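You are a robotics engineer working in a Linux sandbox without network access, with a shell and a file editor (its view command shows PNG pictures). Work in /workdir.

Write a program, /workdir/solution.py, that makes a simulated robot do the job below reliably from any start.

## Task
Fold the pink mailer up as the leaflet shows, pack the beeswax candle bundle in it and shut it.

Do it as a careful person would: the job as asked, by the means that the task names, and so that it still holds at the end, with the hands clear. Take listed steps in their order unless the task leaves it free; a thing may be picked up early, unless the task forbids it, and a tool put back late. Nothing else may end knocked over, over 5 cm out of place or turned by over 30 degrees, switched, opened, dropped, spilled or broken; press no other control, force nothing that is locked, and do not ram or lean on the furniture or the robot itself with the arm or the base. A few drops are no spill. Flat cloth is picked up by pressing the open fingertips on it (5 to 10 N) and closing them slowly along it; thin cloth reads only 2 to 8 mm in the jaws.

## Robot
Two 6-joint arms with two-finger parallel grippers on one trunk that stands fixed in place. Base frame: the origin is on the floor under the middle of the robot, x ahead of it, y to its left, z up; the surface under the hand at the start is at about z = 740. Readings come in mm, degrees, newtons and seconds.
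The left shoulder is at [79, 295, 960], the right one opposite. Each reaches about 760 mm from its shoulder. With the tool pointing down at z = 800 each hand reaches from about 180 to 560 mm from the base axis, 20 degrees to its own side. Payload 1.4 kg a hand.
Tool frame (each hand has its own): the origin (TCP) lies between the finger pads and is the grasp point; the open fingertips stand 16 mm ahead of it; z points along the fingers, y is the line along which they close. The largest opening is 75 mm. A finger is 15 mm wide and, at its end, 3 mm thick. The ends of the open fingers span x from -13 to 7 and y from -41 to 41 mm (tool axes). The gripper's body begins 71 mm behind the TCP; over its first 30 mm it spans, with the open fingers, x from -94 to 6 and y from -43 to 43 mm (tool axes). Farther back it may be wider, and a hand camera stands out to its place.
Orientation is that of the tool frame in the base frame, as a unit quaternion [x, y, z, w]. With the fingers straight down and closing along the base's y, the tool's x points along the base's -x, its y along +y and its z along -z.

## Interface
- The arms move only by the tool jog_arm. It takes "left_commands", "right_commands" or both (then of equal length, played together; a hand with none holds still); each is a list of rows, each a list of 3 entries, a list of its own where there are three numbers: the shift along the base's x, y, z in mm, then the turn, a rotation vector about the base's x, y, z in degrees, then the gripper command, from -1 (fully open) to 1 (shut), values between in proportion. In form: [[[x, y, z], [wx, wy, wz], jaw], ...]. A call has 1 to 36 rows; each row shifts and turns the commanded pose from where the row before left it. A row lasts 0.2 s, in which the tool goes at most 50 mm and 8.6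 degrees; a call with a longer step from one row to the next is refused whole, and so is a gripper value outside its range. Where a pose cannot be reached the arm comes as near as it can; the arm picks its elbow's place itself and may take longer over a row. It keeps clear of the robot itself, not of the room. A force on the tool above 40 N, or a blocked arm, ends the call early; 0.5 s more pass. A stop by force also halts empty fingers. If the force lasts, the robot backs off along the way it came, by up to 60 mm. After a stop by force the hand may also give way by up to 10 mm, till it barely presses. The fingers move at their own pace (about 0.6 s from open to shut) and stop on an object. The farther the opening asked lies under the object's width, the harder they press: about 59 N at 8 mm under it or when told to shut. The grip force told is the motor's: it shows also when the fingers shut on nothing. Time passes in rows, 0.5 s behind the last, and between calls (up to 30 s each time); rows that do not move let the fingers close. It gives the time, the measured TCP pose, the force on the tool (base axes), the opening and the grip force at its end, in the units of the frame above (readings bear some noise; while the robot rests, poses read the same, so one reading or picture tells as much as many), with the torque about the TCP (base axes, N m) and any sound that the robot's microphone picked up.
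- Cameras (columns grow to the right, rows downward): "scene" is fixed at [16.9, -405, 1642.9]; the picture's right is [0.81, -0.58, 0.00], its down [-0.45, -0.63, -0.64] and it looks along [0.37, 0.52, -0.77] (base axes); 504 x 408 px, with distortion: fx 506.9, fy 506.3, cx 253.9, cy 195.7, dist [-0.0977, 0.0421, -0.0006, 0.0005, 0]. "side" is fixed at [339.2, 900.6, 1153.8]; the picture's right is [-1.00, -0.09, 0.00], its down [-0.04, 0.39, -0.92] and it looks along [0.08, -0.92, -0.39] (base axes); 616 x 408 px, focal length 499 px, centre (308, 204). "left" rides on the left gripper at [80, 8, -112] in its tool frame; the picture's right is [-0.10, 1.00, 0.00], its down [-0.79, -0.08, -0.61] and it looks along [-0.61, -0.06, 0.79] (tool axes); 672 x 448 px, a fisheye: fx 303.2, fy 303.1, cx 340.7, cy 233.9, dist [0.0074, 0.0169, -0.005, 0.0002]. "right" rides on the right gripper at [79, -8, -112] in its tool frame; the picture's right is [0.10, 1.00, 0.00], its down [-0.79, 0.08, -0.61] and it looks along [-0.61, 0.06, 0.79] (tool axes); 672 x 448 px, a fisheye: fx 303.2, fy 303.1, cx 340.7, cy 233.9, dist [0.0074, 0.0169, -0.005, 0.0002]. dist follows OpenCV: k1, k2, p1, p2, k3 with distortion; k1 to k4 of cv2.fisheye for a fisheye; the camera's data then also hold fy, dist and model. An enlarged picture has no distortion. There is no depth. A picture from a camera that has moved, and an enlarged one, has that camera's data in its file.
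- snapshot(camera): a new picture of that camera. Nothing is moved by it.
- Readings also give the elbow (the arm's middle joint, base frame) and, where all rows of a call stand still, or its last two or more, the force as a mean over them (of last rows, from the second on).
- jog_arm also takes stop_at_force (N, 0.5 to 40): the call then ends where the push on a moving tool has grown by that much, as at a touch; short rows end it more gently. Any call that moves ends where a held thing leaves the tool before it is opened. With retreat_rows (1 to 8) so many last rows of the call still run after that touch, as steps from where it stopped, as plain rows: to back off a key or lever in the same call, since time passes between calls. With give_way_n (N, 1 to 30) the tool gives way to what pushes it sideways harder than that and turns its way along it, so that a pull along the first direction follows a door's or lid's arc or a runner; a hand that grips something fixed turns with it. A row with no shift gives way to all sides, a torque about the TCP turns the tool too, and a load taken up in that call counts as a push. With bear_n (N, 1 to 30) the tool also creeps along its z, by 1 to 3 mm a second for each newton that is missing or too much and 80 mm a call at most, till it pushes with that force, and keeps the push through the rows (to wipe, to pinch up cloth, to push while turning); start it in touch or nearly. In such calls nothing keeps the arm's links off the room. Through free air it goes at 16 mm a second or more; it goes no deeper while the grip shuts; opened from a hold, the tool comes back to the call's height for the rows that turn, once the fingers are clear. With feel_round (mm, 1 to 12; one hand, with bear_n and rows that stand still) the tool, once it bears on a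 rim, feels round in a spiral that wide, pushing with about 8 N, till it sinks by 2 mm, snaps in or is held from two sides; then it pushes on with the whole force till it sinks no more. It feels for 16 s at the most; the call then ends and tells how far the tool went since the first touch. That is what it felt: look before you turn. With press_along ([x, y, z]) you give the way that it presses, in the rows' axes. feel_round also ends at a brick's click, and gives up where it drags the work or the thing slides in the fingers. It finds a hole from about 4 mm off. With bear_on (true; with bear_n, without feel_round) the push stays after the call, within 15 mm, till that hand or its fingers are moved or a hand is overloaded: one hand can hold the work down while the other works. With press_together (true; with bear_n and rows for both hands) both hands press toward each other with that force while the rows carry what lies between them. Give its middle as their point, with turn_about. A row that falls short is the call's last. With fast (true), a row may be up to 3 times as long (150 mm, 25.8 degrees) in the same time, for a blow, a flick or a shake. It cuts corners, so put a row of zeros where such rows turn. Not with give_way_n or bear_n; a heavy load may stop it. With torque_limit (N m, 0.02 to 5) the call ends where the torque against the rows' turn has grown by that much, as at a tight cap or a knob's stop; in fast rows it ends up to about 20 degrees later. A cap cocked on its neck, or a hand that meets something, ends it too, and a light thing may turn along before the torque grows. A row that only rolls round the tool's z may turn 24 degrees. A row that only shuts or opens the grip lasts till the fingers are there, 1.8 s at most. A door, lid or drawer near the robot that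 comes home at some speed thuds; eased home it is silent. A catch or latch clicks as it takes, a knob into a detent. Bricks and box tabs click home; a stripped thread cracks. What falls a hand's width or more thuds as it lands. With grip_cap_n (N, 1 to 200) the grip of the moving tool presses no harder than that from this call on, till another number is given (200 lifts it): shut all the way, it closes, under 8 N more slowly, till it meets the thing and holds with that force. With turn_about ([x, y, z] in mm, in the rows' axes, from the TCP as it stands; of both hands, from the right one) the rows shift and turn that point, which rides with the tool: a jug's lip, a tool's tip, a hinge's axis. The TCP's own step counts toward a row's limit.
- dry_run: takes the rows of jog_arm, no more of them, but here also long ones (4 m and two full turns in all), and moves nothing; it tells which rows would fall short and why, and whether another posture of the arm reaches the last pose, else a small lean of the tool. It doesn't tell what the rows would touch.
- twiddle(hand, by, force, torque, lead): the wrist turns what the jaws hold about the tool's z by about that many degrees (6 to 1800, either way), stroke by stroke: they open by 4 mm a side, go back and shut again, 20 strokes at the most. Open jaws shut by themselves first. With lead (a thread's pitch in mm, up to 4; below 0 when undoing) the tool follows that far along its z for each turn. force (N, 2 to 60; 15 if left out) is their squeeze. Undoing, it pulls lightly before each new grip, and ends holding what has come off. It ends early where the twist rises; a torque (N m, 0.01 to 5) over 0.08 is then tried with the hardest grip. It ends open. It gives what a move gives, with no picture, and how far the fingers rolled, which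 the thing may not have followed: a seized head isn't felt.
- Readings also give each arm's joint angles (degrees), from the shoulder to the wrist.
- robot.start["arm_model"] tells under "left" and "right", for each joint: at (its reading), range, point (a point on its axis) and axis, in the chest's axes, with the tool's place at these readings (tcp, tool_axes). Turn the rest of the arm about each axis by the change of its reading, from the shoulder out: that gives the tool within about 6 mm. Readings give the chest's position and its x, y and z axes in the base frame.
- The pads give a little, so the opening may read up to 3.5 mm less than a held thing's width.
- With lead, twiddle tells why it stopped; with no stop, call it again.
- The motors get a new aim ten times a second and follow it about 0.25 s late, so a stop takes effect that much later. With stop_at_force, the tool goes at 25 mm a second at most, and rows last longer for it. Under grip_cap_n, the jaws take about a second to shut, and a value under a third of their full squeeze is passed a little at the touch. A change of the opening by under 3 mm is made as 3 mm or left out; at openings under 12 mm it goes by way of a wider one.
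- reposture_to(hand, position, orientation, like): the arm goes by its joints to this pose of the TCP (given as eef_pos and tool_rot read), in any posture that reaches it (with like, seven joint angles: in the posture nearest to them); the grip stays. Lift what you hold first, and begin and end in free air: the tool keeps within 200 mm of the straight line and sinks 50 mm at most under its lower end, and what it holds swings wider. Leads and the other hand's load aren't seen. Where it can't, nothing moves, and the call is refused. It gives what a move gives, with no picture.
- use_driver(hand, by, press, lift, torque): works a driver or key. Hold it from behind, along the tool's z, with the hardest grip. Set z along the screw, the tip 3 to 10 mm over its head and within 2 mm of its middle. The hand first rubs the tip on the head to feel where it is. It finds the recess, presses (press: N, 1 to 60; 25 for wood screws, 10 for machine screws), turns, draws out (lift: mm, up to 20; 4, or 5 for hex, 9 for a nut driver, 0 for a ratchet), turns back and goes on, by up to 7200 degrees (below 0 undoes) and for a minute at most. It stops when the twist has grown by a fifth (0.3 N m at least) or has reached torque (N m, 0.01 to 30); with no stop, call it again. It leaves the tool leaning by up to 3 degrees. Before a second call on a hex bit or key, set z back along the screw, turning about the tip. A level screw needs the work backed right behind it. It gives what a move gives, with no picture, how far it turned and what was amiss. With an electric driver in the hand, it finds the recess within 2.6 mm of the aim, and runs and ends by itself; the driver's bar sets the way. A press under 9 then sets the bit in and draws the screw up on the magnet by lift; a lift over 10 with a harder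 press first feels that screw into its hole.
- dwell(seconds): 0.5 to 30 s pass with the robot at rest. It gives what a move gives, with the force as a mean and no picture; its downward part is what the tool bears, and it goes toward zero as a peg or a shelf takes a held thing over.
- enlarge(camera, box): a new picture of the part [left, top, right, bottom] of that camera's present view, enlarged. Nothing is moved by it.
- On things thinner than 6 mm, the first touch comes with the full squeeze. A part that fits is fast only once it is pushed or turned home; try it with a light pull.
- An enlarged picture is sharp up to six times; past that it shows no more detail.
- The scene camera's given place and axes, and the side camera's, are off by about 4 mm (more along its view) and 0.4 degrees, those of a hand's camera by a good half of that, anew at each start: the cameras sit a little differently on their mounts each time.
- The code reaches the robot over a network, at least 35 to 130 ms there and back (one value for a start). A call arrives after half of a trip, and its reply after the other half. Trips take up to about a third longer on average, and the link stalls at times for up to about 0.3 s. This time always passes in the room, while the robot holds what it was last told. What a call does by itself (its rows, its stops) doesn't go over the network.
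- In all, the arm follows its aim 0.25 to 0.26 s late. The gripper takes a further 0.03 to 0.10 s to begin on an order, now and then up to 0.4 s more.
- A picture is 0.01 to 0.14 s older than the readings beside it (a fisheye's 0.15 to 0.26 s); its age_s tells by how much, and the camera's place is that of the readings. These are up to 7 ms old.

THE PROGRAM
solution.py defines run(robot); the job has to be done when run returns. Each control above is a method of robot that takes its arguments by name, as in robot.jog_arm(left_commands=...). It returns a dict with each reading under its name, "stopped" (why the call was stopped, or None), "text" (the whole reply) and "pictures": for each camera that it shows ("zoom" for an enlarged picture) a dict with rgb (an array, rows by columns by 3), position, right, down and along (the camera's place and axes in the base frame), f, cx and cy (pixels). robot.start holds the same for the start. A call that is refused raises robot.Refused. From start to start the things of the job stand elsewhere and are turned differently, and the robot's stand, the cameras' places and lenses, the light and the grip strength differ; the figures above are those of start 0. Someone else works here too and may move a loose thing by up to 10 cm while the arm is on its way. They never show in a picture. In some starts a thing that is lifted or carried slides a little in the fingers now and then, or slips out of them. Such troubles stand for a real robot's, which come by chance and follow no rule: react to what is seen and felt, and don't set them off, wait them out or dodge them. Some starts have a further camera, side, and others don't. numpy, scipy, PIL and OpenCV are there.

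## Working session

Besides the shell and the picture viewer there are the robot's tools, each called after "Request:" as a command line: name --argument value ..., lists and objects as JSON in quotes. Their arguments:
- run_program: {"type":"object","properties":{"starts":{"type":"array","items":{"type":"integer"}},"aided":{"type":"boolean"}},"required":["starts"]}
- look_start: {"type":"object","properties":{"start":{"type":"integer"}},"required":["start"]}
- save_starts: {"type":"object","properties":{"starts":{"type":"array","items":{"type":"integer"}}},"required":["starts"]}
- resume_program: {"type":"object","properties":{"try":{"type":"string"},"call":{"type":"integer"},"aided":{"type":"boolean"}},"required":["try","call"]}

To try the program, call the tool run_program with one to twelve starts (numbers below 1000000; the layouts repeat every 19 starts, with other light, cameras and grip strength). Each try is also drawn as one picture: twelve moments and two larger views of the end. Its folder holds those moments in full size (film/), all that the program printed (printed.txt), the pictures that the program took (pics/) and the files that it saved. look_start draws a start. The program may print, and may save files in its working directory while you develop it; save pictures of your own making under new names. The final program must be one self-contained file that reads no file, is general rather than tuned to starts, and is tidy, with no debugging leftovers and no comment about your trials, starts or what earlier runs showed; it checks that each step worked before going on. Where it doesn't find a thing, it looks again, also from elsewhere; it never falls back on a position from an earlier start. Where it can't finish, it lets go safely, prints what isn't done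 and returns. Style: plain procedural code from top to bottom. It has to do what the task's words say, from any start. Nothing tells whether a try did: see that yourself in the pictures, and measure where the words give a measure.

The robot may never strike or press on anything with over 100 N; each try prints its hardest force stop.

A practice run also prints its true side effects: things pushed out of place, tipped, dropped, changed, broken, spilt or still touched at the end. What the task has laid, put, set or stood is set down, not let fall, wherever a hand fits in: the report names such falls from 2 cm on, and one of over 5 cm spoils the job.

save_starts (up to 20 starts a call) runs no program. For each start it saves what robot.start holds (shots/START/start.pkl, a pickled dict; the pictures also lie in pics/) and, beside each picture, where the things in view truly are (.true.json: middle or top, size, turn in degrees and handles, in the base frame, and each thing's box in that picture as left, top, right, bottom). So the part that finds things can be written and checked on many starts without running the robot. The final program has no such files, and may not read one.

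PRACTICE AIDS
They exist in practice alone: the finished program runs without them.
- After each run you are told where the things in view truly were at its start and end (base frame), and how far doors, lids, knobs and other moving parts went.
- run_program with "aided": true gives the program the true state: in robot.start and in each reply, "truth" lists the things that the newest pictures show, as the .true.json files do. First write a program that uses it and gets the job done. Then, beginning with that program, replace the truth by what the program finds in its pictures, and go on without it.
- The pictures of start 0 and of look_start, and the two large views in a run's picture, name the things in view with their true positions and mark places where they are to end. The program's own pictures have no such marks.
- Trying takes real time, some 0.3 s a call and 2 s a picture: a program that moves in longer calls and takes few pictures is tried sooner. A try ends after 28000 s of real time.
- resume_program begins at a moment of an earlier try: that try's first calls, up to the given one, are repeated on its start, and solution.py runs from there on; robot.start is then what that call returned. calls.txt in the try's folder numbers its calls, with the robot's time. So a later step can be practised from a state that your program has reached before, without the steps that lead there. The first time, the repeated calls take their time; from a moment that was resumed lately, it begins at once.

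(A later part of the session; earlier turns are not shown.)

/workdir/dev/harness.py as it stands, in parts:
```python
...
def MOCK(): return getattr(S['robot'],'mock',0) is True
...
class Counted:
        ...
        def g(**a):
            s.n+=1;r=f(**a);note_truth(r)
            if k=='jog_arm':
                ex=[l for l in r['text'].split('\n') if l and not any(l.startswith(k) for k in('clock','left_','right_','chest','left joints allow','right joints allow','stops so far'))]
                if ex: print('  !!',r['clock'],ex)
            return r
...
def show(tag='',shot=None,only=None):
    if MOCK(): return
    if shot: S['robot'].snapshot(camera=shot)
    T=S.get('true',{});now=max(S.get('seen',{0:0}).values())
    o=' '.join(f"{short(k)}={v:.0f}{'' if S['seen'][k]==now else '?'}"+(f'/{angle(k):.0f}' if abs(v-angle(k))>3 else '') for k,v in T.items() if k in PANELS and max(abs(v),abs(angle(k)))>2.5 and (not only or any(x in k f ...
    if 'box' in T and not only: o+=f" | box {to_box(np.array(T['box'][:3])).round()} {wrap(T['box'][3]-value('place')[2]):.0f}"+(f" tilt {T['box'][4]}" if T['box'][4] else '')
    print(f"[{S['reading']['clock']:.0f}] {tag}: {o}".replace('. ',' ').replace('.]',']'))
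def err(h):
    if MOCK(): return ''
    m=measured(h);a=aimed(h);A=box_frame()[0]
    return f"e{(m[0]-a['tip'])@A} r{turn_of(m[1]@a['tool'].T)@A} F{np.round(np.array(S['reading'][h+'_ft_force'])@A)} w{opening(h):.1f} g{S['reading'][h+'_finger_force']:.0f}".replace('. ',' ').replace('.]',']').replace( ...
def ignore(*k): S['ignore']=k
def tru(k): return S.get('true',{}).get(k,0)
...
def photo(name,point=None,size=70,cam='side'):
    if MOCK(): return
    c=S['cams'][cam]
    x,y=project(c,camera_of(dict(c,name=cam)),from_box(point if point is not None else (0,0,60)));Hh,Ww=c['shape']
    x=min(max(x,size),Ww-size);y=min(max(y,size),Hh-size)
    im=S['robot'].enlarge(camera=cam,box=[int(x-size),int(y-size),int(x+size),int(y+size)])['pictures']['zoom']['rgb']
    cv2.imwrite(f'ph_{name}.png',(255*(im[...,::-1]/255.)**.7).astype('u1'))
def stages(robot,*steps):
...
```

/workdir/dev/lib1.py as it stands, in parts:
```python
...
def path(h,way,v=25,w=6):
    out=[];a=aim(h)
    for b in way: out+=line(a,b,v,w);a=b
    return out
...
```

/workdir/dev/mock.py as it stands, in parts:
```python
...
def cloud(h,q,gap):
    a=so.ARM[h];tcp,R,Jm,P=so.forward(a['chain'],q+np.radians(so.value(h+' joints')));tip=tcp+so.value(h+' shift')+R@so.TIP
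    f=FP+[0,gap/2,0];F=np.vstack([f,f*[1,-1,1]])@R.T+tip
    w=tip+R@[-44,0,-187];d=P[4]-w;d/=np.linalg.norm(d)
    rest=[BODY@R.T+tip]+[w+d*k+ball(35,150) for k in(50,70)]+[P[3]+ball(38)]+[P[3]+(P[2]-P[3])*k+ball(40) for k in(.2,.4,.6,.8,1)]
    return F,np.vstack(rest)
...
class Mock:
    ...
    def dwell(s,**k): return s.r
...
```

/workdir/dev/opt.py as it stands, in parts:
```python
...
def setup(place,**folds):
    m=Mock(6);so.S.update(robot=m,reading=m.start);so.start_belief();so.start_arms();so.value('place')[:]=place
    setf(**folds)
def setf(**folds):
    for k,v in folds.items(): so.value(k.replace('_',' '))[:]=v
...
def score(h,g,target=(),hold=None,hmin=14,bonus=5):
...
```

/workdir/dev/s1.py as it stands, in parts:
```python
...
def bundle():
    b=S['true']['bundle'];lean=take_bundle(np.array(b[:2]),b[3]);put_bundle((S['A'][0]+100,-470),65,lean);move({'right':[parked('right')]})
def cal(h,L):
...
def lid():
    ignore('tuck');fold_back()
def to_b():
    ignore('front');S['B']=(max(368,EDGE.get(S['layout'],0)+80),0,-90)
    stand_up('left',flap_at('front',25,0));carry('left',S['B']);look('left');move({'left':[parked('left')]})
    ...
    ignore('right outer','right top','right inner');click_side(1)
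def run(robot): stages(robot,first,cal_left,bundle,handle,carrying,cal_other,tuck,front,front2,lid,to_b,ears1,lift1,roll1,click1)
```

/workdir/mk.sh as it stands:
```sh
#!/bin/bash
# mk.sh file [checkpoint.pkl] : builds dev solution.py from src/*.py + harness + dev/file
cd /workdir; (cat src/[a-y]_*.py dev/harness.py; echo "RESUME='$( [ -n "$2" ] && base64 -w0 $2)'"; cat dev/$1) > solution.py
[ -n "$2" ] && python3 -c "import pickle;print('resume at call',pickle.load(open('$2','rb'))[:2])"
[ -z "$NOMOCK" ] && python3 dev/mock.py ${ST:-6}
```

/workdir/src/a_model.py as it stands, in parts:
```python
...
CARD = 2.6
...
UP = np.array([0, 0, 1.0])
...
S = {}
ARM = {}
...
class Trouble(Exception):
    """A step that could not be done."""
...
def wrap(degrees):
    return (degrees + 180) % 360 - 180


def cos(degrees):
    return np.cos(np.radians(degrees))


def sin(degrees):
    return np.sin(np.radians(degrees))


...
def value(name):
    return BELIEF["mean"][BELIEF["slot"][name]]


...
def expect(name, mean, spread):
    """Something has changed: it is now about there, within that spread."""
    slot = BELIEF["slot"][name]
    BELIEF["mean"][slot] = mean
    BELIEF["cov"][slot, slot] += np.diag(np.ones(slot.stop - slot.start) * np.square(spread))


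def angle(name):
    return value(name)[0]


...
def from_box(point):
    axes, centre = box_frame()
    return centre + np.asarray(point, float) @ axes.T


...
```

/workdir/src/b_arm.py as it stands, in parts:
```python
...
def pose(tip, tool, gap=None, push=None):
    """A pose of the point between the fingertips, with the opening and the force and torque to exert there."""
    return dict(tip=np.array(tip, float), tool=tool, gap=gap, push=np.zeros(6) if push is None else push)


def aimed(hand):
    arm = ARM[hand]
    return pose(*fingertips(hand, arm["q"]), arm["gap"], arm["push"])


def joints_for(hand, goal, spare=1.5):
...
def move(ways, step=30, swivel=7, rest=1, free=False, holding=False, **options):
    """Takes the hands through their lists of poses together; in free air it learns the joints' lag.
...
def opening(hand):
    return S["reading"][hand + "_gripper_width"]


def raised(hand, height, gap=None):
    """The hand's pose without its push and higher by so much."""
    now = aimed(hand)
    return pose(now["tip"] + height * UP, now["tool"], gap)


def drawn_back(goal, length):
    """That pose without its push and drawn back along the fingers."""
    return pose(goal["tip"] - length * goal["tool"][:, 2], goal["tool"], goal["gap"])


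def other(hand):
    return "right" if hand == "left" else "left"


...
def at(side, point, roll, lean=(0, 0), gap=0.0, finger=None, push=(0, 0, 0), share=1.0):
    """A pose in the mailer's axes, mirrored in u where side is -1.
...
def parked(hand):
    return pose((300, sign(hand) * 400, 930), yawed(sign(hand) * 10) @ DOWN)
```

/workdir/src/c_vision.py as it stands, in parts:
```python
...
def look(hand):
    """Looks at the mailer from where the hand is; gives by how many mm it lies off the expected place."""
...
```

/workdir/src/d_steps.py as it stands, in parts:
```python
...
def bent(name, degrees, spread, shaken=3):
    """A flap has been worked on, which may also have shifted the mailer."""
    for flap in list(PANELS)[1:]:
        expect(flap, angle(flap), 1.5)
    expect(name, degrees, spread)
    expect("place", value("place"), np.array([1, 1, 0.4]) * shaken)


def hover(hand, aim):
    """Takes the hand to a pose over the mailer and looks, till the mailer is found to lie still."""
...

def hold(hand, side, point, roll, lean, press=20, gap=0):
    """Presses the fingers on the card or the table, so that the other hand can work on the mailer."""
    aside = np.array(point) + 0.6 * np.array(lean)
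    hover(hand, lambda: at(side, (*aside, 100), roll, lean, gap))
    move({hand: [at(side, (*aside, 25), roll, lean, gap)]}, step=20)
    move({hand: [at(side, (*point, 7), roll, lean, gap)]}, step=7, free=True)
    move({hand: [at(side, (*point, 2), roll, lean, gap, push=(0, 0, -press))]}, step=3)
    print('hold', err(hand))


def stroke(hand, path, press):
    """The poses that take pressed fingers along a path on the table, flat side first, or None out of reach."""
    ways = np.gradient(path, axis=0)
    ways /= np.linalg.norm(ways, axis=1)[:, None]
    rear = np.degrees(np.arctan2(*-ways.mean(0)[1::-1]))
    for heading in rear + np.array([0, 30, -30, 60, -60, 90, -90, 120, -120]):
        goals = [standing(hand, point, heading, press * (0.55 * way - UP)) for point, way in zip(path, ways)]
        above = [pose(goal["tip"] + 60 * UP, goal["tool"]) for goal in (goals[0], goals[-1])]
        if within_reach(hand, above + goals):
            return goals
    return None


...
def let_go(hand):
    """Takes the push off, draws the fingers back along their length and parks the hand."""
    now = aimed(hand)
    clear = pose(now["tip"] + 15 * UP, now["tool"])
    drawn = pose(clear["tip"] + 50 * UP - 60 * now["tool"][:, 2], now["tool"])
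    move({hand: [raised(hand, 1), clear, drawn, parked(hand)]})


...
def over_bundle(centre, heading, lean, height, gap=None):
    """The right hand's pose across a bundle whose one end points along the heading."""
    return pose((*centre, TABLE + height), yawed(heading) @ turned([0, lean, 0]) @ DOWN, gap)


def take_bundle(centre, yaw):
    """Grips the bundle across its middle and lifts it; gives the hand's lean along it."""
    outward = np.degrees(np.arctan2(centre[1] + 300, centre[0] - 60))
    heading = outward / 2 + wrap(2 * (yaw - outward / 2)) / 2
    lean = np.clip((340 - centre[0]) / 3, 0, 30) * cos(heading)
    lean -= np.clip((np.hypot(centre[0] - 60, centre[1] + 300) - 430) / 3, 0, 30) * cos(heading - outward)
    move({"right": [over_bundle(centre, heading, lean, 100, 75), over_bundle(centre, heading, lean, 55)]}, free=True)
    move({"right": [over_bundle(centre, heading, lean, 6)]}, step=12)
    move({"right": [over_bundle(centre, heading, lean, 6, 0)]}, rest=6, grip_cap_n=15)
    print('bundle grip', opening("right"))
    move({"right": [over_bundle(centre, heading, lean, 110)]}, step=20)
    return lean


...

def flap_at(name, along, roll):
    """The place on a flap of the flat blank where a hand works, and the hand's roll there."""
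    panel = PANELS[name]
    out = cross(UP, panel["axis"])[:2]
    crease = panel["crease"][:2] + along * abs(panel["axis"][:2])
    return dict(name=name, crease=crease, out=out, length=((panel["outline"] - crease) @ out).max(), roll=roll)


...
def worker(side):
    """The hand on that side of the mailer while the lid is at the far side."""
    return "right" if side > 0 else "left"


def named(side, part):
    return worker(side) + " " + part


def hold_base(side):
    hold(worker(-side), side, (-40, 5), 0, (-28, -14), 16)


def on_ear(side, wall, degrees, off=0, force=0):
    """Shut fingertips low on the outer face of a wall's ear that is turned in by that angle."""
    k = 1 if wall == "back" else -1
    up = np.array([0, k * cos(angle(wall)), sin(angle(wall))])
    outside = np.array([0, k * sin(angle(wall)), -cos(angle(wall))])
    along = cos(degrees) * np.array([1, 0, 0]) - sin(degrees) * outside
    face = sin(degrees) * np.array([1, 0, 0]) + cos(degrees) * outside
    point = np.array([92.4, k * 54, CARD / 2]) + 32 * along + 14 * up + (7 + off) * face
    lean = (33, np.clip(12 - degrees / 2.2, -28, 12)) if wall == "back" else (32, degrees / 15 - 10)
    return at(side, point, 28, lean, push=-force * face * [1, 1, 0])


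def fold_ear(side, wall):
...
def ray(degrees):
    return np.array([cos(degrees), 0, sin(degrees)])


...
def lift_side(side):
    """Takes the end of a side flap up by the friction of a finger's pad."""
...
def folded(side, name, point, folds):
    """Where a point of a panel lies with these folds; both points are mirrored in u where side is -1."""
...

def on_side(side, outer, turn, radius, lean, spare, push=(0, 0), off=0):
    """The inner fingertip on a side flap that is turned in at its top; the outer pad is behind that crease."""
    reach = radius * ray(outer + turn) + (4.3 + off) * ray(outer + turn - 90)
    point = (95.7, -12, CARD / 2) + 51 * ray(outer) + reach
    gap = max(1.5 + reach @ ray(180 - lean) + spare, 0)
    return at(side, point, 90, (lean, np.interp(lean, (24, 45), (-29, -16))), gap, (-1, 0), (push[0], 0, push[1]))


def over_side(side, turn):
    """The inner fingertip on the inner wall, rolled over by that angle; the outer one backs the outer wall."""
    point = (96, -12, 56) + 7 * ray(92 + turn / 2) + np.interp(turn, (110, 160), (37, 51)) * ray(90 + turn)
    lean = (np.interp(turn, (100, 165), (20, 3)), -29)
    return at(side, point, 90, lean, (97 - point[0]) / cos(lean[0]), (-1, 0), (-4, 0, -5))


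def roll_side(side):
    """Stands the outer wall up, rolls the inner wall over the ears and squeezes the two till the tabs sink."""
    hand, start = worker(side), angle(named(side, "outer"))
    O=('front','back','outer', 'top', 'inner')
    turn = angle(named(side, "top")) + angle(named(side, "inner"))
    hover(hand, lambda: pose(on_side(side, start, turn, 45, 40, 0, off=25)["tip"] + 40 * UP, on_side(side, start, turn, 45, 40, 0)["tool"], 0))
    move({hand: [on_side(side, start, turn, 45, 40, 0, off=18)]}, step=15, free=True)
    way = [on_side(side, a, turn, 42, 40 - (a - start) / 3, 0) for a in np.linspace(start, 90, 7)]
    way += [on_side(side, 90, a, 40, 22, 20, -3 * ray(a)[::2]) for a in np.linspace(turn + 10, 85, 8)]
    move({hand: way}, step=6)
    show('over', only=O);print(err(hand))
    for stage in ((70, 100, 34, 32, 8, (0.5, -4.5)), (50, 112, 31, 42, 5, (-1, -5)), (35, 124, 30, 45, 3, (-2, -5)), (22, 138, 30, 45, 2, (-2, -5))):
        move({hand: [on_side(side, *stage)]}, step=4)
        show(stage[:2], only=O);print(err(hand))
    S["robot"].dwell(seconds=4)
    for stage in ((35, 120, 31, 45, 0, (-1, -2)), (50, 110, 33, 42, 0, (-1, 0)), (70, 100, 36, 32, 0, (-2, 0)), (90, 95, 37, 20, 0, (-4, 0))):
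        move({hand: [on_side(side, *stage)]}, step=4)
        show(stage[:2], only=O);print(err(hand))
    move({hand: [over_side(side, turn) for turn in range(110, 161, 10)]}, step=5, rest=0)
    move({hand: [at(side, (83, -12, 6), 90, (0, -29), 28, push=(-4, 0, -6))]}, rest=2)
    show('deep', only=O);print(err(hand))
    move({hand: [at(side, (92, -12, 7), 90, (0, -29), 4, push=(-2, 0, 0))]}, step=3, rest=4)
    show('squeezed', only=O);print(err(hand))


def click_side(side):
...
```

```bash
cd /workdir
python3 - <<'E'
s=open('src/d_steps.py').read()
old=s[s.index("def on_side"):]
new='''def on_side(side, outer, turn, radius, lean, spare, push=(0, 0), off=0):
    """The inner fingertip on a side flap that is turned in at its top; the outer pad is behind that crease."""
    reach = radius * ray(outer + turn) + (4.3 + off) * ray(outer + turn - 90)
    point = (95.7, -12, CARD / 2) + 51 * ray(outer) + reach
    gap = max(1.5 + reach @ ray(180 - lean) + spare, 0)
    return at(side, point, 90, (lean, np.interp(lean, (24, 45), (-29, -16))), gap, (-1, 0), (push[0], 0, push[1]))


def over_side(side, turn):
    """The inner fingertip on the inner wall, rolled over by that angle; the outer one backs the outer wall."""
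    point = (96, -12, 56) + 7 * ray(92 + turn / 2) + np.interp(turn, (110, 160), (37, 51)) * ray(90 + turn)
    lean = (np.interp(turn, (100, 165), (20, 3)), -29)
    return at(side, point, 90, lean, (97 - point[0]) / cos(lean[0]), (-1, 0), (-4, 0, -5))


def roll_side(side):
    """Stands the outer wall up, rolls the inner wall over the ears and sets its tabs into the mouths of the slots."""
    hand, start = worker(side), angle(named(side, "outer"))
    O=('front','back','outer', 'top', 'inner')
    turn = angle(named(side, "top")) + angle(named(side, "inner"))
    hover(hand, lambda: lifted(on_side(side, start, turn, 45, 40, 0, off=25), 40))
    move({hand: [on_side(side, start, turn, 45, 40, 0, off=18)]}, step=15, free=True)
    way = [on_side(side, a, turn, 42, 40 - (a - start) / 3, 0) for a in np.linspace(start, 90, 7)]
    way += [on_side(side, 90, a, 40, 22, 20, -3 * ray(a)[::2]) for a in np.linspace(turn + 10, 85, 8)]
    move({hand: way}, step=6)
    show('over', only=O);print(err(hand))
    move({hand: [over_side(side, turn) for turn in range(100, 161, 10)]}, step=5, rest=0)
    move({hand: [at(side, (83, -12, 7), 90, (0, -29), 28, push=(-4, 0, -6))]}, rest=2)
    show('deep', only=O);print(err(hand))
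    move({hand: [at(side, (92, -12, 9), 90, (0, -28), 4)]}, step=3, rest=4)
    show('squeezed', only=O[2:]);print(err(hand))
    move({hand: [at(side, (88.5, -12, 9), 90, (-2, -26), 4, (-1, 0), (6, 0, 0))]})
    for push in ((6, 0, 0), (9, 0, -8)):
        move({hand: [at(side, (88.5, -12, 9), 90, (-2, -26), 14, (-1, 0), push)]}, rest=4)
    show('dragged', only=O[2:]);print(err(hand))
    move({hand: [at(side, (85, -12, 9), 90, (0, -26), 24, (-1, 0))]}, rest=3)
    move({hand: [at(side, (92, -15, 65), 90, (0, -28), 36), at(side, (100, -15, 100), 90, (10, -25), 36)]}, step=15)
    for part, degrees in (("outer", 90), ("top", 75), ("inner", 104), ("front ear", 90), ("back ear", 90)):
        bent(named(side, part), degrees, 4, 1)


def click_side(side):
    """Presses on top of the double wall till its tabs click into the base."""
    hand = worker(side)
    hover(hand, lambda: at(side, (88, -15, 100), 20, (10, -15)))
    move({hand: [at(side, (88, -15, 62), 20, (10, -15))]}, step=7, free=True)
    for press in (6, 14):
        move({hand: [at(side, (88, -15, 54), 20, (10, -15), push=(0, 0, -press))]}, step=3, rest=2)
        show(press, only=('outer', 'top', 'inner'));print(err(hand))
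    move({hand: [raised(hand, 1), raised(hand, 50)]}, rest=2)
    for name, degrees in ((named(side, "top"), 86), (named(side, "inner"), 94), ("front", 88), ("back", 88)):
        expect(name, degrees, 3)


def on_wing(side, degrees, off=0, force=0):
    """Shut fingertips low on the outer face of a lid wing that is turned in by that angle."""
    point = folded(side, named(side, "wing"), (113, 138, -6 - off), {named(side, "wing"): degrees})
    face = np.array([sin(degrees), cos(degrees), 0])
    return at(side, point, 28, (33, np.clip(12 - degrees / 2.6, -32, 12)), push=-force * face)


def fold_wing(side):
    hand, name = worker(side), named(side, "wing")
    start = angle(name) - 4
    hover(hand, lambda: drawn_back(on_wing(side, start, 14), 50))
    move({hand: [on_wing(side, start, 14)]}, step=15, free=True)
    way = [on_wing(side, a, force=min(4, (a - start) / 8)) for a in np.linspace(start, 162, 16)]
    for k in range(0, 16, 4):
        move({hand: way[k:k + 4]}, step=6)
        show(name, only=(name, 'lid', 'back'));print(err(hand))
    S["robot"].dwell(seconds=5)
    move({hand: [on_wing(side, a) for a in np.linspace(150, 80, 7)] + [on_wing(side, 80, 25)]}, step=12)
    move({hand: [raised(hand, 40)]}, rest=2)
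    bent(name, 90, 8, 1)
    look(hand)
'''
s=s.replace(old,new)
s=s.replace('''def hold_base(side):
    hold(worker(-side), side, (-40, 5), 0, (-28, -14), 16)''','''def hold_base(side, v=5):
    hold(worker(-side), side, (-40, v), 0, (-28, -14), 16)''')
open('src/d_steps.py','w').write(s)
s=open('src/b_arm.py').read()
s=s.replace('''def raised(hand, height, gap=None):
    """The hand's pose without its push and higher by so much."""
    now = aimed(hand)
    return pose(now["tip"] + height * UP, now["tool"], gap)
''','''def lifted(goal, height):
    """That pose without its push and higher by so much."""
    return pose(goal["tip"] + height * UP, goal["tool"], goal["gap"])


def raised(hand, height, gap=None):
    return dict(lifted(aimed(hand), height), gap=gap)
''')
open('src/b_arm.py','w').write(s)
s=open('dev/s1.py').read()
s=s[:s.index('def run(robot)')]+'''def swap(side,v=5):
    move({worker(-side):[parked(worker(-side))]});let_go(worker(side));hold_base(side,v)
def ears2():
    ignore('left back ear','left front ear');swap(-1);fold_ear(-1,'back');fold_ear(-1,'front')
def lift2():
    ignore('left outer','left top','left inner');lift_side(-1)
def roll2():
    ignore('left outer','left top','left inner');roll_side(-1)
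def click2():
    ignore('left outer','left top','left inner');click_side(-1)
def wing2():
    ignore('left wing');fold_wing(-1)
def wing1():
    ignore('right wing');swap(1,-18);fold_wing(1)
def run(robot): stages(robot,first,cal_left,bundle,handle,carrying,cal_other,tuck,front,front2,lid,to_b,ears1,lift1,roll1,click1,ears2,lift2,roll2,click2,wing2,wing1)
'''
open('dev/s1.py','w').write(s)
E
./mk.sh s1.py runs/080_start6/ck_click1.pkl
```

```text
resume at call (258, 'click1')
mock ok 664
ears2: l joint 6 J4[-212  62 158]
roll2: l beam 24 [-95 -12  9]; l left front ear 0 tip[-80 -11 17]@[-98 -5 32]; hands 26 [362 94 749][381 -36 742]
wing2: l lid 7 tip[-60 41 86]@[-87 49 100]; r tuck 6 tip[40 5 2]@[ 55 49 203]
wing1: r lid 7 tip[60 41 86]@[ 87 49 100]; r tuck 6 tip[40 5 2]@[ 55 49 203]; l front 0 tip[-40 -18  2]@[-71 -55 52]
```

```bash
cd /workdir && cat dev/opt.py
```

```text
import sys;sys.path.insert(0,'/workdir/dev')
from mock import *
np.set_printoptions(precision=0,suppress=True,linewidth=200)
def setup(place,**folds):
    m=Mock(6);so.S.update(robot=m,reading=m.start);so.start_belief();so.start_arms();so.value('place')[:]=place
    setf(**folds)
def setf(**folds):
    for k,v in folds.items(): so.value(k.replace('_',' '))[:]=v
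HH=np.tile(-FP[:,2],2)
def score(h,g,target=(),hold=None,hmin=14,bonus=5):
    q=so.joints_for(h,g,-99)
    if q is None: return -99,'reach'
    lo,hi=so.ARM[h]['chain']['range'].T;m=np.degrees(np.minimum(q-lo,hi-q));o={f'J{m.argmin()+1}':m.min()+2}
    F,B=cloud(h,q,g['gap']);X=np.vstack([F,B]);H=np.r_[HH,np.full(len(B),99)]
    o['table']=X[H>20,2].min()-743
    o['beam']=np.hypot(np.maximum(X[:,0]-150,0),np.maximum(abs(X[:,2]-875)-45,0)).min()-28
    if hold is not None: o['hands']=hold.query(X[::4],distance_upper_bound=80)[0].min()-32
    Y=X[(X[:,2]<960)];HY=H[X[:,2]<960]
    for n,(R,t) in so.panel_places().items():
        if abs(R[2,2])>.99 and n!='right top' and 'inner' not in n or abs(R[2,2])>.99 and t[2]<745: continue
        Z=Y[HY>=hmin] if n in target else Y
        l=(Z-t)@R;ij=np.clip(np.round(l[:,:2]+350).astype(int),0,699);d=np.hypot(MASK[n][ij[:,1],ij[:,0]],np.maximum(abs(l[:,2]-1.3)-1.3,0)).min()
        o[n]=d+(bonus if n in target else 0)
    ks=sorted(o,key=o.get);return o[ks[0]]+.1*o[ks[1]],' '.join(f'{k}:{o[k]:.0f}' for k in ks[:3])
def tree(h,g): return cKDTree(np.vstack(cloud(h,so.joints_for(h,g),g['gap']))[::2])
```

```bash
cd /workdir && cat > /tmp/o1.py <<'E'
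import sys;sys.path.insert(0,'/workdir/dev')
from opt import *
import itertools
def both(k,**f):
    setf(**{k+'_'+a:b for a,b in f.items()})
for x0 in (375,):
  for job in ('side','wing'):
    res={}
    for side in (1,-1):
        setup((x0,0,-90),front=88,back=86,tuck=4);w=so.worker(side);o=so.other(w)
        both(w,front_ear=90,back_ear=90,outer=90,top=88,inner=92);both(o,front_ear=90,back_ear=90,outer=90,top=88,inner=92,wing=90 if job=='wing' else 15)
        if job=='side': G=[so.at(side,(83,-12,7),90,(0,-29),28),so.at(side,(85,-12,9),90,(0,-26),24,(-1,0)),so.at(side,(88.5,-12,9),90,(-2,-26),14,(-1,0)),so.over_side(side,110),so.over_side(side,140),so.on_ear(side,'back',148),so.on_ear(side,'front',148)]
        else: G=[so.on_wing(side,a) for a in (90,130,162)]
        T=cKDTree(np.vstack([np.vstack(cloud(w,so.joints_for(w,g),g['gap']))[::3] for g in G]))
        for u,v,roll,lu,lv in itertools.product((-25,-35,-45),(-15,-5,5,15),(-30,-15,0),(-28,-35),(-8,-15,-22)):
            res.setdefault((u,v,roll,lu,lv),[]).append(score(o,so.at(side,(u,v,2),roll,(lu,lv)),hold=T))
    for k in sorted(res,key=lambda k:-min(r[0] for r in res[k]))[:5]: print(job,k,[r[1] for r in res[k]])
E
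time python3 /tmp/o1.py
```

```text
side (-35, -5, 0, -35, -8) ['hands:4 left inner:7 front:7', 'hands:4 right inner:7 right top:7']
side (-35, 15, 0, -35, -15) ['hands:4 left inner:4 left front ear:8', 'hands:4 right inner:4 right top:5']
side (-35, -15, 0, -35, -8) ['hands:4 left inner:7 front:8', 'hands:4 right inner:7 right top:7']
side (-35, -5, 0, -35, -15) ['front:3 hands:4 left inner:5', 'front:3 hands:4 right top:5']
side (-35, -15, -15, -35, -8) ['left inner:2 front:4 left outer:4', 'right inner:2 right top:2 front:4']
wing (-25, 5, -15, -28, -8) ['tuck:11 left wing:12 front:13', 'tuck:11 right wing:12 front:13']
wing (-25, 15, -15, -28, -15) ['front:10 left wing:12 left inner:12', 'front:10 right wing:12 right inner:12']
wing (-25, -15, 0, -28, -8) ['left wing:9 front:9 table:15', 'right wing:9 front:9 table:15']
wing (-25, -5, -15, -28, -8) ['front:8 left inner:14 left wing:14', 'front:8 right inner:14 right wing:14']
wing (-25, -5, 0, -28, -15) ['front:8 left wing:10 table:13', 'front:8 right wing:10 hands:12']
real	0m3.422s
user	0m3.577s
sys	0m0.048s
```

```bash
cd /workdir && python3 - <<'E'
s=open('src/d_steps.py').read()
s=s.replace('''def hold_base(side, v=5):
    hold(worker(-side), side, (-40, v), 0, (-28, -14), 16)''','''def hold_base(side):
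    """The other hand presses the base down; it stands more upright beside a folded wing."""
    if angle(named(-side, "wing")) < 45:
        hold(worker(-side), side, (-35, -5), 0, (-35, -8), 16)
    else:
        hold(worker(-side), side, (-25, -3), -15, (-28, -8), 16)''')
open('src/d_steps.py','w').write(s)
s=open('dev/s1.py').read()
s=s.replace("def swap(side,v=5)","def swap(side)").replace("hold_base(side,v)","hold_base(side)").replace("swap(1,-18)","swap(1)").replace("max(368,","max(376,")
open('dev/s1.py','w').write(s)
E
./mk.sh s1.py runs/080_start6/ck_click1.pkl
```

```text
resume at call (258, 'click1')
mock ok 665
ears2: l joint 6 J4[-212  62 158]; r right top 4 tip[ 56 -10 25]@[ 87 -30 57]; r right inner 4 tip[ 56 -10 25]@[ 87 -30 57]
lift2: r right top 7 tip[35 -5 2]@[ 85 -53 60]
roll2: r right top 7 tip[35 -5 2]@[ 85 -53 60]; l beam 24 [-95 -12  9]; l left front ear 0 tip[-80 -11 17]@[-98 -5 32]; hands 35 [362 86 747][371 -31 742]
click2: r right top 7 tip[35 -5 2]@[ 85 -53 60]
wing2: l lid 7 tip[-60 41 86]@[-87 49 100]; r tuck 0 tip[35 -5 2]@[ 55 57 201]; r right top 7 tip[35 -5 2]@[ 85 -53 60]
wing1: l left wing 0 tip[-42 -8 44]@[-85 21 139]; r lid 7 tip[60 41 86]@[ 87 49 100]; r tuck 0 tip[35 -5 2]@[ 55 57 201]; r right top 7 tip[35 -5 2]@[ 85 -53 60]
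```

```bash
cd /workdir && python3 - <<'E'
s=open('/tmp/o1.py').read()
s=s.replace("back=86,tuck=4","back=89,tuck=6,lid=1").replace("product((-25,-35,-45),(-15,-5,5,15),(-30,-15,0),(-28,-35),(-8,-15,-22))","product((-20,-25,-30,-35,-40),(-15,-10,-5,0,5,10),(-15,0,10,20),(-25,-30,-35,-40),(-8,-12,-16))")
s=s.replace("so.at(side,(85,-12,9),90,(0,-26),24,(-1,0))","so.at(side,(87,-12,9),90,(2,-26),20,(-1,0))").replace("(-2,-26),14","(0,-26),14")
open('/tmp/o1.py','w').write(s)
E
time python3 /tmp/o1.py
```

```text
side (-35, -5, 10, -35, -16) ['left inner:5 front:5 hands:6', 'right top:5 right inner:5 front:5']
side (-20, -5, 20, -40, -16) ['hands:5 front:5 left inner:6', 'right top:5 hands:5 front:5']
side (-35, -10, 10, -35, -12) ['left inner:5 hands:6 tuck:7', 'right top:5 right inner:5 hands:6']
side (-25, -10, 10, -40, -12) ['front:4 hands:6 left inner:7', 'front:4 hands:6 right top:6']
side (-20, 0, 20, -40, -16) ['hands:4 tuck:5 front:5', 'hands:5 right top:5 front:5']
wing (-25, -10, -15, -25, -8) ['front:11 tuck:13 hands:14', 'front:11 hands:12 tuck:13']
wing (-30, -10, -15, -25, -8) ['front:11 tuck:12 left wing:13', 'front:11 tuck:12 right wing:13']
wing (-25, -10, 0, -25, -12) ['left wing:9 front:10 hands:12', 'right wing:9 front:10 hands:10']
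wing (-25, -5, 0, -25, -12) ['left wing:9 tuck:11 front:12', 'right wing:9 tuck:11 front:12']
wing (-20, -5, 0, -25, -12) ['hands:10 tuck:12 front:12', 'hands:9 tuck:11 front:12']
real	0m23.798s
user	0m23.882s
sys	0m0.056s
```

```bash
cd /workdir && python3 - <<'E'
s=open('src/d_steps.py').read()
s=s.replace("(-35, -5), 0, (-35, -8), 16)","(-33, -8), 10, (-35, -12), 16)").replace("(-25, -3), -15, (-28, -8), 16)","(-25, -8), -10, (-25, -9), 16)")
s=s.replace("aside = np.array(point) + 0.6 * np.array(lean)","aside = np.array(point) + 0.2 * np.array(lean)")
s=s.replace("at(side, (88.5, -12, 9), 90, (-2, -26)","at(side, (88.5, -12, 9), 90, (0, -26)").replace("at(side, (85, -12, 9), 90, (0, -26), 24, (-1, 0))","at(side, (86, -12, 9), 90, (2, -26), 22, (-1, 0))").replace("90, (0, -28), 4)]}","90, (0, -26), 4)]}")
open('src/d_steps.py','w').write(s)
E
./mk.sh s1.py runs/080_start6/ck_click1.pkl
```

```text
resume at call (258, 'click1')
mock ok 663
ears2: l joint 6 J4[-212  62 158]; r right inner 7 tip[33 -8 2]@[84 -2 60]
lift2: r right inner 7 tip[33 -8 2]@[84 -2 60]
roll2: r right inner 7 tip[33 -8 2]@[84 -2 60]; l beam 23 [-96 -12  9]; l left front ear 0 tip[-80 -11 17]@[-98 -5 32]; hands 32 [362 86 747][367 -30 742]
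click2: r right inner 7 tip[33 -8 2]@[84 -2 60]
wing2: l lid 7 tip[-60 41 86]@[-87 49 100]; r tuck 6 tip[33 -8 2]@[ 73 50 201]; r right inner 7 tip[33 -8 2]@[84 -2 60]
wing1: r lid 7 tip[60 41 86]@[ 87 49 100]; r tuck 6 tip[33 -8 2]@[ 73 50 201]; r right inner 7 tip[33 -8 2]@[84 -2 60]; hands 44 [367 28 742][417 -56 826]
```

Request:
resume_program --try "080_start6" --call 258 --aided true

```text
start 6: the program ran to its end; ended at 689 s after 81 calls; force stops 0; side effects: mailer is still touched; picture: runs/081_start6/film.png
truly, at the start (base frame, mm): pink mailer middle [323.0, 268.0, 741.0], turned -90.0 degrees; beeswax candle bundle middle [485.0, -208.0, 757.0], turned -54.0 degrees; pink mailer inside top [327.0, 268.0, 743.0], turned -90.0 degrees; pink mailer front wall middle [244.0, 267.0, 741.0], turned to 0.0 degrees (shut 90.0, open 0.0); pink mailer left front ear middle [244.0, 383.0, 741.0], turned to -0.0 degrees (shut 90.0, open 0.0); pink mailer left outer wall middle [322.0, 389.0, 741.0], turned to -0.0 degrees (shut 90.0, open 0.0); pink mailer back wall middle [403.0, 268.0, 741.0], turned to -0.0 degrees (shut 90.0, open 0.0); pink mailer right front ear middle [246.0, 151.0, 741.0], turned to -0.0 degrees (shut 90.0, open 0.0); pink mailer left wall top middle [322.0, 418.0, 741.0], turned to 0.0 degrees (shut 90.0, open 0.0); pink mailer right outer wall middle [324.0, 146.0, 741.0], turned to -0.0 degrees (shut 90.0, open 0.0); pink mailer left back ear middle [400.0, 384.0, 741.0], turned to 0.0 degrees (shut 90.0, open 0.0); pink mailer left inner wall middle [322.0, 446.0, 741.0], turned to 0.0 degrees (shut 90.0, open 0.0); pink mailer right wall top middle [324.0, 117.0, 741.0], turned to 0.0 degrees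 (shut 90.0, open 0.0); pink mailer right back ear middle [402.0, 152.0, 741.0], turned to 0.0 degrees (shut 90.0, open 0.0); pink mailer right inner wall middle [324.0, 89.0, 741.0], turned to 0.0 degrees (shut 90.0, open 0.0); pink mailer lid middle [481.0, 269.0, 741.0], turned to -0.0 degrees (shut 90.0, open 0.0)
truly, at the end (base frame, mm): pink mailer middle [384.0, 5.0, 741.0], turned -89.0 degrees; beeswax candle bundle middle [398.0, -467.0, 757.0], turned 63.0 degrees; pink mailer inside top [388.0, 5.0, 743.0], turned -89.0 degrees; pink mailer left inner wall middle [383.0, 94.0, 768.0], turned to 94.0 degrees (shut 90.0, open 0.0); pink mailer left front ear middle [353.0, 97.0, 766.0], turned to 89.5 degrees (shut 90.0, open 0.0); pink mailer right lid wing middle [438.0, -97.0, 846.0], turned to 13.1 degrees (shut 90.0, open 0.0); pink mailer left outer wall middle [383.0, 101.0, 767.0], turned to 89.4 degrees (shut 90.0, open 0.0); pink mailer left wall top middle [383.0, 97.0, 793.0], turned to 85.2 degrees (shut 90.0, open 0.0); pink mailer front wall middle [330.0, 4.0, 767.0], turned to 89.5 degrees (shut 90.0, open 0.0); pink mailer left back ear middle [414.0, 98.0, 766.0], turned to 89.5 degrees (shut 90.0, open 0.0); pink mailer back wall middle [439.0, 5.0, 767.0], turned to 89.2 degrees (shut 90.0, open 0.0); pink mailer right wall top middle [385.0, -88.0, 793.0], turned to 85.6 degrees (shut 90.0, open 0.0); pink mailer lid middle [441.0, 5.0, 845.0], turned to -1.5 degrees (shut 90.0, open 0.0); pink mailer left lid wing middle [436.0, 108.0, 846.0], turned to 13.3 degrees (shut 90.0, open 0.0); pink mailer right back ear middle [416.0, -88.0, 766.0], turned to 89.5 degrees (shut 90.0, open 0.0); pink mailer right outer wall middle [385.0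, -91.0, 767.0], turned to 89.4 degrees (shut 90.0, open 0.0)
truly, parts that move: pink mailer front wall turns from 90 (shut) to 0 (open) degrees: 0 at the start, 0 to 89.5 on the way, 89.5 at the end; pink mailer left front ear turns from 90 (shut) to 0 (open) degrees: -0 at the start, -12.8 to 154.1 on the way, 89.5 at the end; pink mailer left outer wall turns from 90 (shut) to 0 (open) degrees: -0 at the start, -0 to 90.5 on the way, 89.4 at the end; pink mailer back wall turns from 90 (shut) to 0 (open) degrees: -0 at the start, -0 to 91.5 on the way, 89.2 at the end; pink mailer right front ear turns from 90 (shut) to 0 (open) degrees: -0 at the start, -0 to 90 on the way, 89.5 at the end; pink mailer left wall top turns from 90 (shut) to 0 (open) degrees: 0 at the start, 0 to 98.8 on the way, 85.2 at the end; pink mailer right outer wall turns from 90 (shut) to 0 (open) degrees: -0 at the start, -0 to 90.5 on the way, 89.4 at the end; pink mailer left back ear turns from 90 (shut) to 0 (open) degrees: 0 at the start, -0.7 to 153.7 on the way, 89.5 at the end
 li=8/0 rt=86 ri=94
[590] end: fr=89 lfe=89 lo=31? ba=88 rfe=89? lt=17 ro=89 lbe=89 rt=86 rbe=89 ri=94 rw=24 tu=3? | box [3 1 1] -0
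== lift2 call 292
[601] over: fr=89 lfe=90 lo=85/30 ba=88 rfe=89? lt=85/17 ro=89 lbe=89 li=12/1 rt=86 rbe=89 ri=94
e[-0.6 -1.6 -2.2] r[-0.1 0.2 0.1] F[-1 1 4] w60.7 g1
[606] deep: fr=89 lfe=90 lo=90/30 ba=88 rfe=89? lt=99/17 ro=89 lbe=90 li=59/1 rt=86 rbe=89 ri=94
e[ 2.6 -0  1.1] r[-0.3 -0.9 -0.1] F[-6 -1 7] w28.6 g4
[608] squeezed: lo=90/30 lt=72/17 ro=89 li=108/1 rt=86 ri=94
e[-0.9 1.9 -0.5] r[1 0.1 0.5] F[-1 -1 -6] w8.6 g42
[612] dragged: lo=90/30 lt=78/17 ro=89 li=103/1 rt=86 ri=94
e[-7  0.3 -2.5] r[0.4 1.1 0.6] F[10 2 4] w14.2 g4
[616] end: fr=89 lfe=90 lo=90 ba=89 rfe=89? lt=78/75 ro=89 lbe=90 li=101/104 rt=86 rbe=89 ri=94 rw=24? tu=3? | box [0 3 1] -0
== roll2 call 304
  !! 623.8 ['heard: click, click']
[624] 6: lo=90 lt=82/78 ro=89 li=98/101 rt=86 ri=94
e[-2.9 -4.4 0.1] r[-0.9 -0  0.1] F[ 0 -1 9] w0.0 g44
[625] 14: lo=90 lt=85/78 ro=89 li=95/101 rt=86 ri=94
e[-3.1 -6.2 -2.3] r[-1.2 0.3 -0.1] F[-1 -3 21] w0.0 g43
[627] end: fr=89 lfe=90 lo=89 ba=89 rfe=89? lt=85 ro=89 lbe=90 li=94 rt=86 rbe=90 ri=94 rw=24? tu=3? | box [ 1 -0  1] -0
== click2 call 310
  !! 633.3 ['the right forearm leant on something, up to 7 N']
[633] left wing: ba=92 lbe=90 rbe=90 li=4/-0 lw=22/-3
e[ 0 -2  1.3] r[-0.5 -0.3 -0.3] F[-3 8 -1] w0.0 g44
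  !! 634.9 ['the right forearm leant on something, up to 7 N']
[635] left wing: ba=90 lbe=90 rbe=89 lw=78/-3
e[ 8.7 -14.5  1.8] r[-2.3 -1.6 -2.2] F[-2 3 -1] w0.0 g44
[637] left wing: ba=89 lbe=89 rbe=89 li=-3/-0 lw=24/-3
e[ 7.8 5 11.7] r[ 1.6 -2.1 -1.1] F[-1 1 -1] w0.0 g43
[638] left wing: ba=88 lbe=89 rbe=89 li=-5/-0 lw=-1
e[-3.3 15.6 11.5] r[ 3.1 -0.7 2.2] F[-2 -6 1] w0.0 g44
[648] end: fr=89 lfe=90? lo=89 ba=89 rfe=90 lt=85 ro=89 lbe=90 li=94? rt=86 rbe=90 ri=94 lw=13 rw=24 | box [ 1 -0  1] -0
== wing2 call 321
hold e[-5.9 -4.1 -0.4] r[-0.8 1.2 0.6] F[-6 -4 24] w0.0 g44
[674] right wing: ba=90 lbe=90 rbe=90 rw=64/24
e[ -4.5 -18.3 -1.1] r[-3.8 0.6 1.4] F[ 2 4 -2] w0.0 g41
[675] right wing: ba=90 lbe=90 rbe=90 rw=23
e[-13  -5.2  8.9] r[-0.1 2.8 2.6] F[-0 4 -2] w0.0 g40
[677] right wing: ba=90 lbe=90 rbe=90 rw=11/24
e[-8.9 10.4 17.1] r[2.8 2.2 0.7] F[ 2 -3 3] w0.0 g41
[679] right wing: ba=88 lbe=89 rbe=89 li=-5/-1 rw=-1/24
e[-0.2 16.6 13.4] r[ 3.5 1 -1.7] F[ 3 -5 2] w0.0 g41
[688] end: fr=90 lfe=90 lo=89 ba=89 rfe=90? lt=85 ro=89 lbe=90 li=94 rt=86 rbe=90 ri=94? lw=13 rw=13 | box [2 1 1] 1
== wing1 call 339
```

```bash
cd /workdir && head -14 runs/081_start6/printed.txt | cut -c1-170
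python3 - <<'E'
s=open('src/d_steps.py').read()
old=s[s.index("def hold_base"):s.index("def on_ear")]
s=s.replace(old,'''def hold_base(side):
    hold(worker(-side), side, (-33, -8), 10, (-35, -12), 16)


''')
s=s.replace("(113, 138, -6 - off)","(110, 153, -6 - off)").replace("force=min(4, (a - start) / 8)","force=min(2, (a - start) / 15)")
open('src/d_steps.py','w').write(s)
s=open('dev/s1.py').read()
s=s.replace("ignore('left wing');fold_wing(-1)","ignore('left wing');swap(-1,True);fold_wing(-1)").replace("swap(1);fold_wing","swap(1,True);fold_wing")
old=s[s.index("def swap"):s.index("def ears2")]
s=s.replace(old,'''def swap(side,wing=False):
    for h in ARM:
        if not ARM[h]['push'].any(): move({h:[parked(h)]})
    for h in ARM:
        if ARM[h]['push'].any(): let_go(h)
    hold(worker(-side), side, (-25, -8), -10, (-25, -9), 16) if wing else hold_base(side)
''')
open('dev/s1.py','w').write(s)
E
./mk.sh s1.py runs/081_start6/ck_click2.pkl
```

```text
hold e[ 3.9 -1.2 0.9] r[-0.4 -0.9 -0.8] F[ 6 -6 24] w0.0 g41
[542] left back ear: ba=88 lbe=153/-1 rbe=89
e[0.1 4.9 3.8] r[ 0.6 -0.4 0 ] F[-3 -3 2] w0.0 g44
[560] left front ear: fr=89 lfe=154/-13 rfe=89?
e[ 2.5 -2.9 2 ] r[-0.6 -0.7 -0.5] F[-1 -2 2] w0.0 g44
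[569] end: fr=89 lfe=90 ba=88 rfe=89 ro=89 lbe=89 rt=86 rbe=89 ri=94 rw=24? tu=3? | box [3 3 1] 0
== ears2 call 281
[586] lift: lo=68/1 lt=33/0 ro=89 li=8/0 rt=86 ri=94
[590] end: fr=89 lfe=89 lo=31? ba=88 rfe=89? lt=17 ro=89 lbe=89 rt=86 rbe=89 ri=94 rw=24 tu=3? | box [3 1 1] -0
== lift2 call 292
[601] over: fr=89 lfe=90 lo=85/30 ba=88 rfe=89? lt=85/17 ro=89 lbe=89 li=12/1 rt=86 rbe=89 ri=94
e[-0.6 -1.6 -2.2] r[-0.1 0.2 0.1] F[-1 1 4] w60.7 g1
[606] deep: fr=89 lfe=90 lo=90/30 ba=88 rfe=89? lt=99/17 ro=89 lbe=90 li=59/1 rt=86 rbe=89 ri=94
e[ 2.6 -0  1.1] r[-0.3 -0.9 -0.1] F[-6 -1 7] w28.6 g4
resume at call (310, 'click2')
mock ok 695
wing2: l lid 6 tip[-63 42 101]@[-87 50 113]; r front 4 tip[ 37 -15  2]@[ 77 -51 52]; r right top 4 tip[ 37 -15  2]@[86 -8 56]; r right inner 4 tip[ 37 -15  2]@[84 -7 54]
wing1: r lid 6 tip[ 63 42 101]@[ 85 49 111]
```

```bash
cd /workdir && python3 - <<'E'
s=open('src/d_steps.py').read()
old=s[s.index("def hold(hand"):s.index("def stroke")]
s=s.replace(old,'''def hold(hand, side, point, roll, lean, press=20, floor=0):
    """Presses the fingers on the card or the table, so that the other hand can work on the mailer."""
    aside = np.array(point) + 0.2 * np.array(lean)
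    hover(hand, lambda: at(side, (*aside, 100), roll, lean))
    move({hand: [at(side, (*aside, floor + 25), roll, lean)]}, step=20)
    move({hand: [at(side, (*point, floor + 7), roll, lean)]}, step=7, free=True)
    move({hand: [at(side, (*point, floor + 2), roll, lean, push=(0, 0, -press))]}, step=3)
    print('hold', err(hand))


''')
old=s[s.index("def take_bundle"):s.index("def flap_at")]
s=s.replace(old,'''def easy_grip(centre, yaw):
    """The heading and lean in which the right hand reaches a bundle best."""
    outward = np.degrees(np.arctan2(centre[1] + 300, centre[0] - 60))
    heading = outward / 2 + wrap(2 * (yaw - outward / 2)) / 2
    lean = np.clip((340 - centre[0]) / 3, 0, 30) * cos(heading)
    return heading, lean - np.clip((np.hypot(centre[0] - 60, centre[1] + 300) - 430) / 3, 0, 30) * cos(heading - outward)


def take_bundle(centre, heading, lean):
    """Grips the bundle across its middle and lifts it."""
    move({"right": [over_bundle(centre, heading, lean, 100, 75), over_bundle(centre, heading, lean, 55)]}, free=True)
    move({"right": [over_bundle(centre, heading, lean, 8)]}, step=12)
    move({"right": [over_bundle(centre, heading, lean, 8, 0)]}, rest=6, grip_cap_n=15)
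    print('bundle grip', opening("right"))
    move({"right": [over_bundle(centre, heading, lean, 90)]}, step=20, holding=True)


def put_bundle(centre, heading, lean, floor=0):
    move({"right": [over_bundle(centre, heading, lean, 90), over_bundle(centre, heading, lean, floor + 25)]},
         step=20, holding=True)
    move({"right": [over_bundle(centre, heading, lean, floor + 7)]}, step=7)
    move({"right": [over_bundle(centre, heading, lean, floor + 7, 61)]}, rest=3, grip_cap_n=200)
    move({"right": [over_bundle(centre, heading, lean, 80)]}, step=15)


def pack(centre, yaw):
    take_bundle(centre, 65 + wrap(2 * (yaw - 65)) / 2, -20)
    heading = value("place")[2] + 180
    move({"right": [over_bundle(from_box((u, -40, 0))[:2], heading, -20, 90) for u in (200, 0)]}, step=20, holding=True)
    put_bundle(from_box((0, -4, 0))[:2], heading, -20, CARD)
    move({"right": [over_bundle(from_box((u, -45, 0))[:2], heading, -20, 110) for u in (0, 150)]}, step=20)


''')
s+='''

def on_lid(lid, tuck, force=0, drag=0, off=0, lean=None, gap=70, radius=33):
    """The left hand's near fingertip on the tuck's outer face, the far one over the lid."""
    point = folded(-1, "tuck", (-20, 209.7 + radius, -off - np.interp(lid + tuck, (60, 150), (3, 0))),
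                   {"lid": lid, "tuck": tuck})
    way = angle("back") + lid + tuck
    push = force * np.array([0, -sin(way), cos(way)]) - drag * np.array([0, cos(way), sin(way)])
    lean = -np.interp(lid + tuck, (0, 130), (0, 32)) if lean is None else lean
    return at(-1, point, 0, (20, lean), gap, (0, -1), push)


def shut_lid():
    O=('lid','tuck','wing')
    hold("right", 1, (93, 0), 90, (32, 0), 20, 53)
    start, tuck = angle("lid"), angle("tuck")
    hover("left", lambda: lifted(on_lid(start, tuck, off=12), 25))
    move({"left": [on_lid(start, tuck, off=12)]}, step=10, free=True)
    for lids in (np.linspace(start, 45, 5), np.linspace(55, 86, 4)):
        move({"left": [on_lid(a, tuck + 8, 1) for a in lids]}, step=8)
        show('lid');print(err('left'))
    for stage in ((87, 35, 4), (85, 58, 5, 1), (82, 72, 5, 2), (76, 84, 5, 2), (68, 96, 5, 1.5), (60, 105, 5, 1), (58, 113, 5), (67, 112, 5)):
        move({"left": [on_lid(*stage)]}, step=4)
        show(stage,only=O);print(err('left'))
    photo('lid',(0,-50,60),60)
    for lean, gap, press in ((-20, 50, 0), (-5, 50, 3)):
        move({"left": [at(-1, (-20, -48, 59), 0, (20, lean), gap, (0, -1), (0, 4, -press))]}, step=4, swivel=3)
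        show(lean,only=O);print(err('left'))
    move({"left": [at(-1, (-20, -5, 53), 0, (20, 10), 60, (0, 1), (0, 0, -8))]}, step=4, swivel=3)
    show('pressed',only=O);print(err('left'))
    S["robot"].dwell(seconds=6)
    move({"left": [raised("left", 1), raised("left", 60)]}, step=10, rest=3)
    show('free')
    let_go("right")
'''
open('src/d_steps.py','w').write(s)
s=open('dev/s1.py').read()
s=s.replace("lean=take_bundle(np.array(b[:2]),b[3]);","heading,lean=easy_grip(b[:2],b[3]);take_bundle(np.array(b[:2]),heading,lean);")
s=s.replace("def run(robot)",'''def packing():
    if not MOCK() and min(tru('left wing'),tru('right wing'))<75: raise Trouble('wings')
    move({'right':[parked('right')]});let_go('left');b=S['true']['bundle'] if not MOCK() else (398,-467,0,63);pack(np.array(b[:2]),b[3]);print(S['true']['bundle'])
def closing():
    ignore('lid','tuck');shut_lid()
def run(robot)''').replace("wing2,wing1)","wing2,wing1,packing,closing)")
open('dev/s1.py','w').write(s)
E
./mk.sh s1.py runs/081_start6/ck_click2.pkl
```

```text
resume at call (310, 'click2')
wing2: l lid 6 tip[-63 42 101]@[-87 50 113]; r front 4 tip[ 37 -15  2]@[ 77 -51 52]; r right top 4 tip[ 37 -15  2]@[86 -8 56]; r right inner 4 tip[ 37 -15  2]@[84 -7 54]
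wing1: r lid 6 tip[ 63 42 101]@[ 85 49 111]
packing: r lid 6 tip[ 0 -4 10]@[27 49 66]; r tuck 0 tip[ 0 -4 28]@[ 12 56 202]; r front 5 tip[ 0 -4 10]@[ 23 -50 55]
closing: l joint 2 J6[ 2 100 215]UNREACH closing left [ 19.9 108.1 216.2] [ 26.  47.  47.  76.  71. 121.]
```

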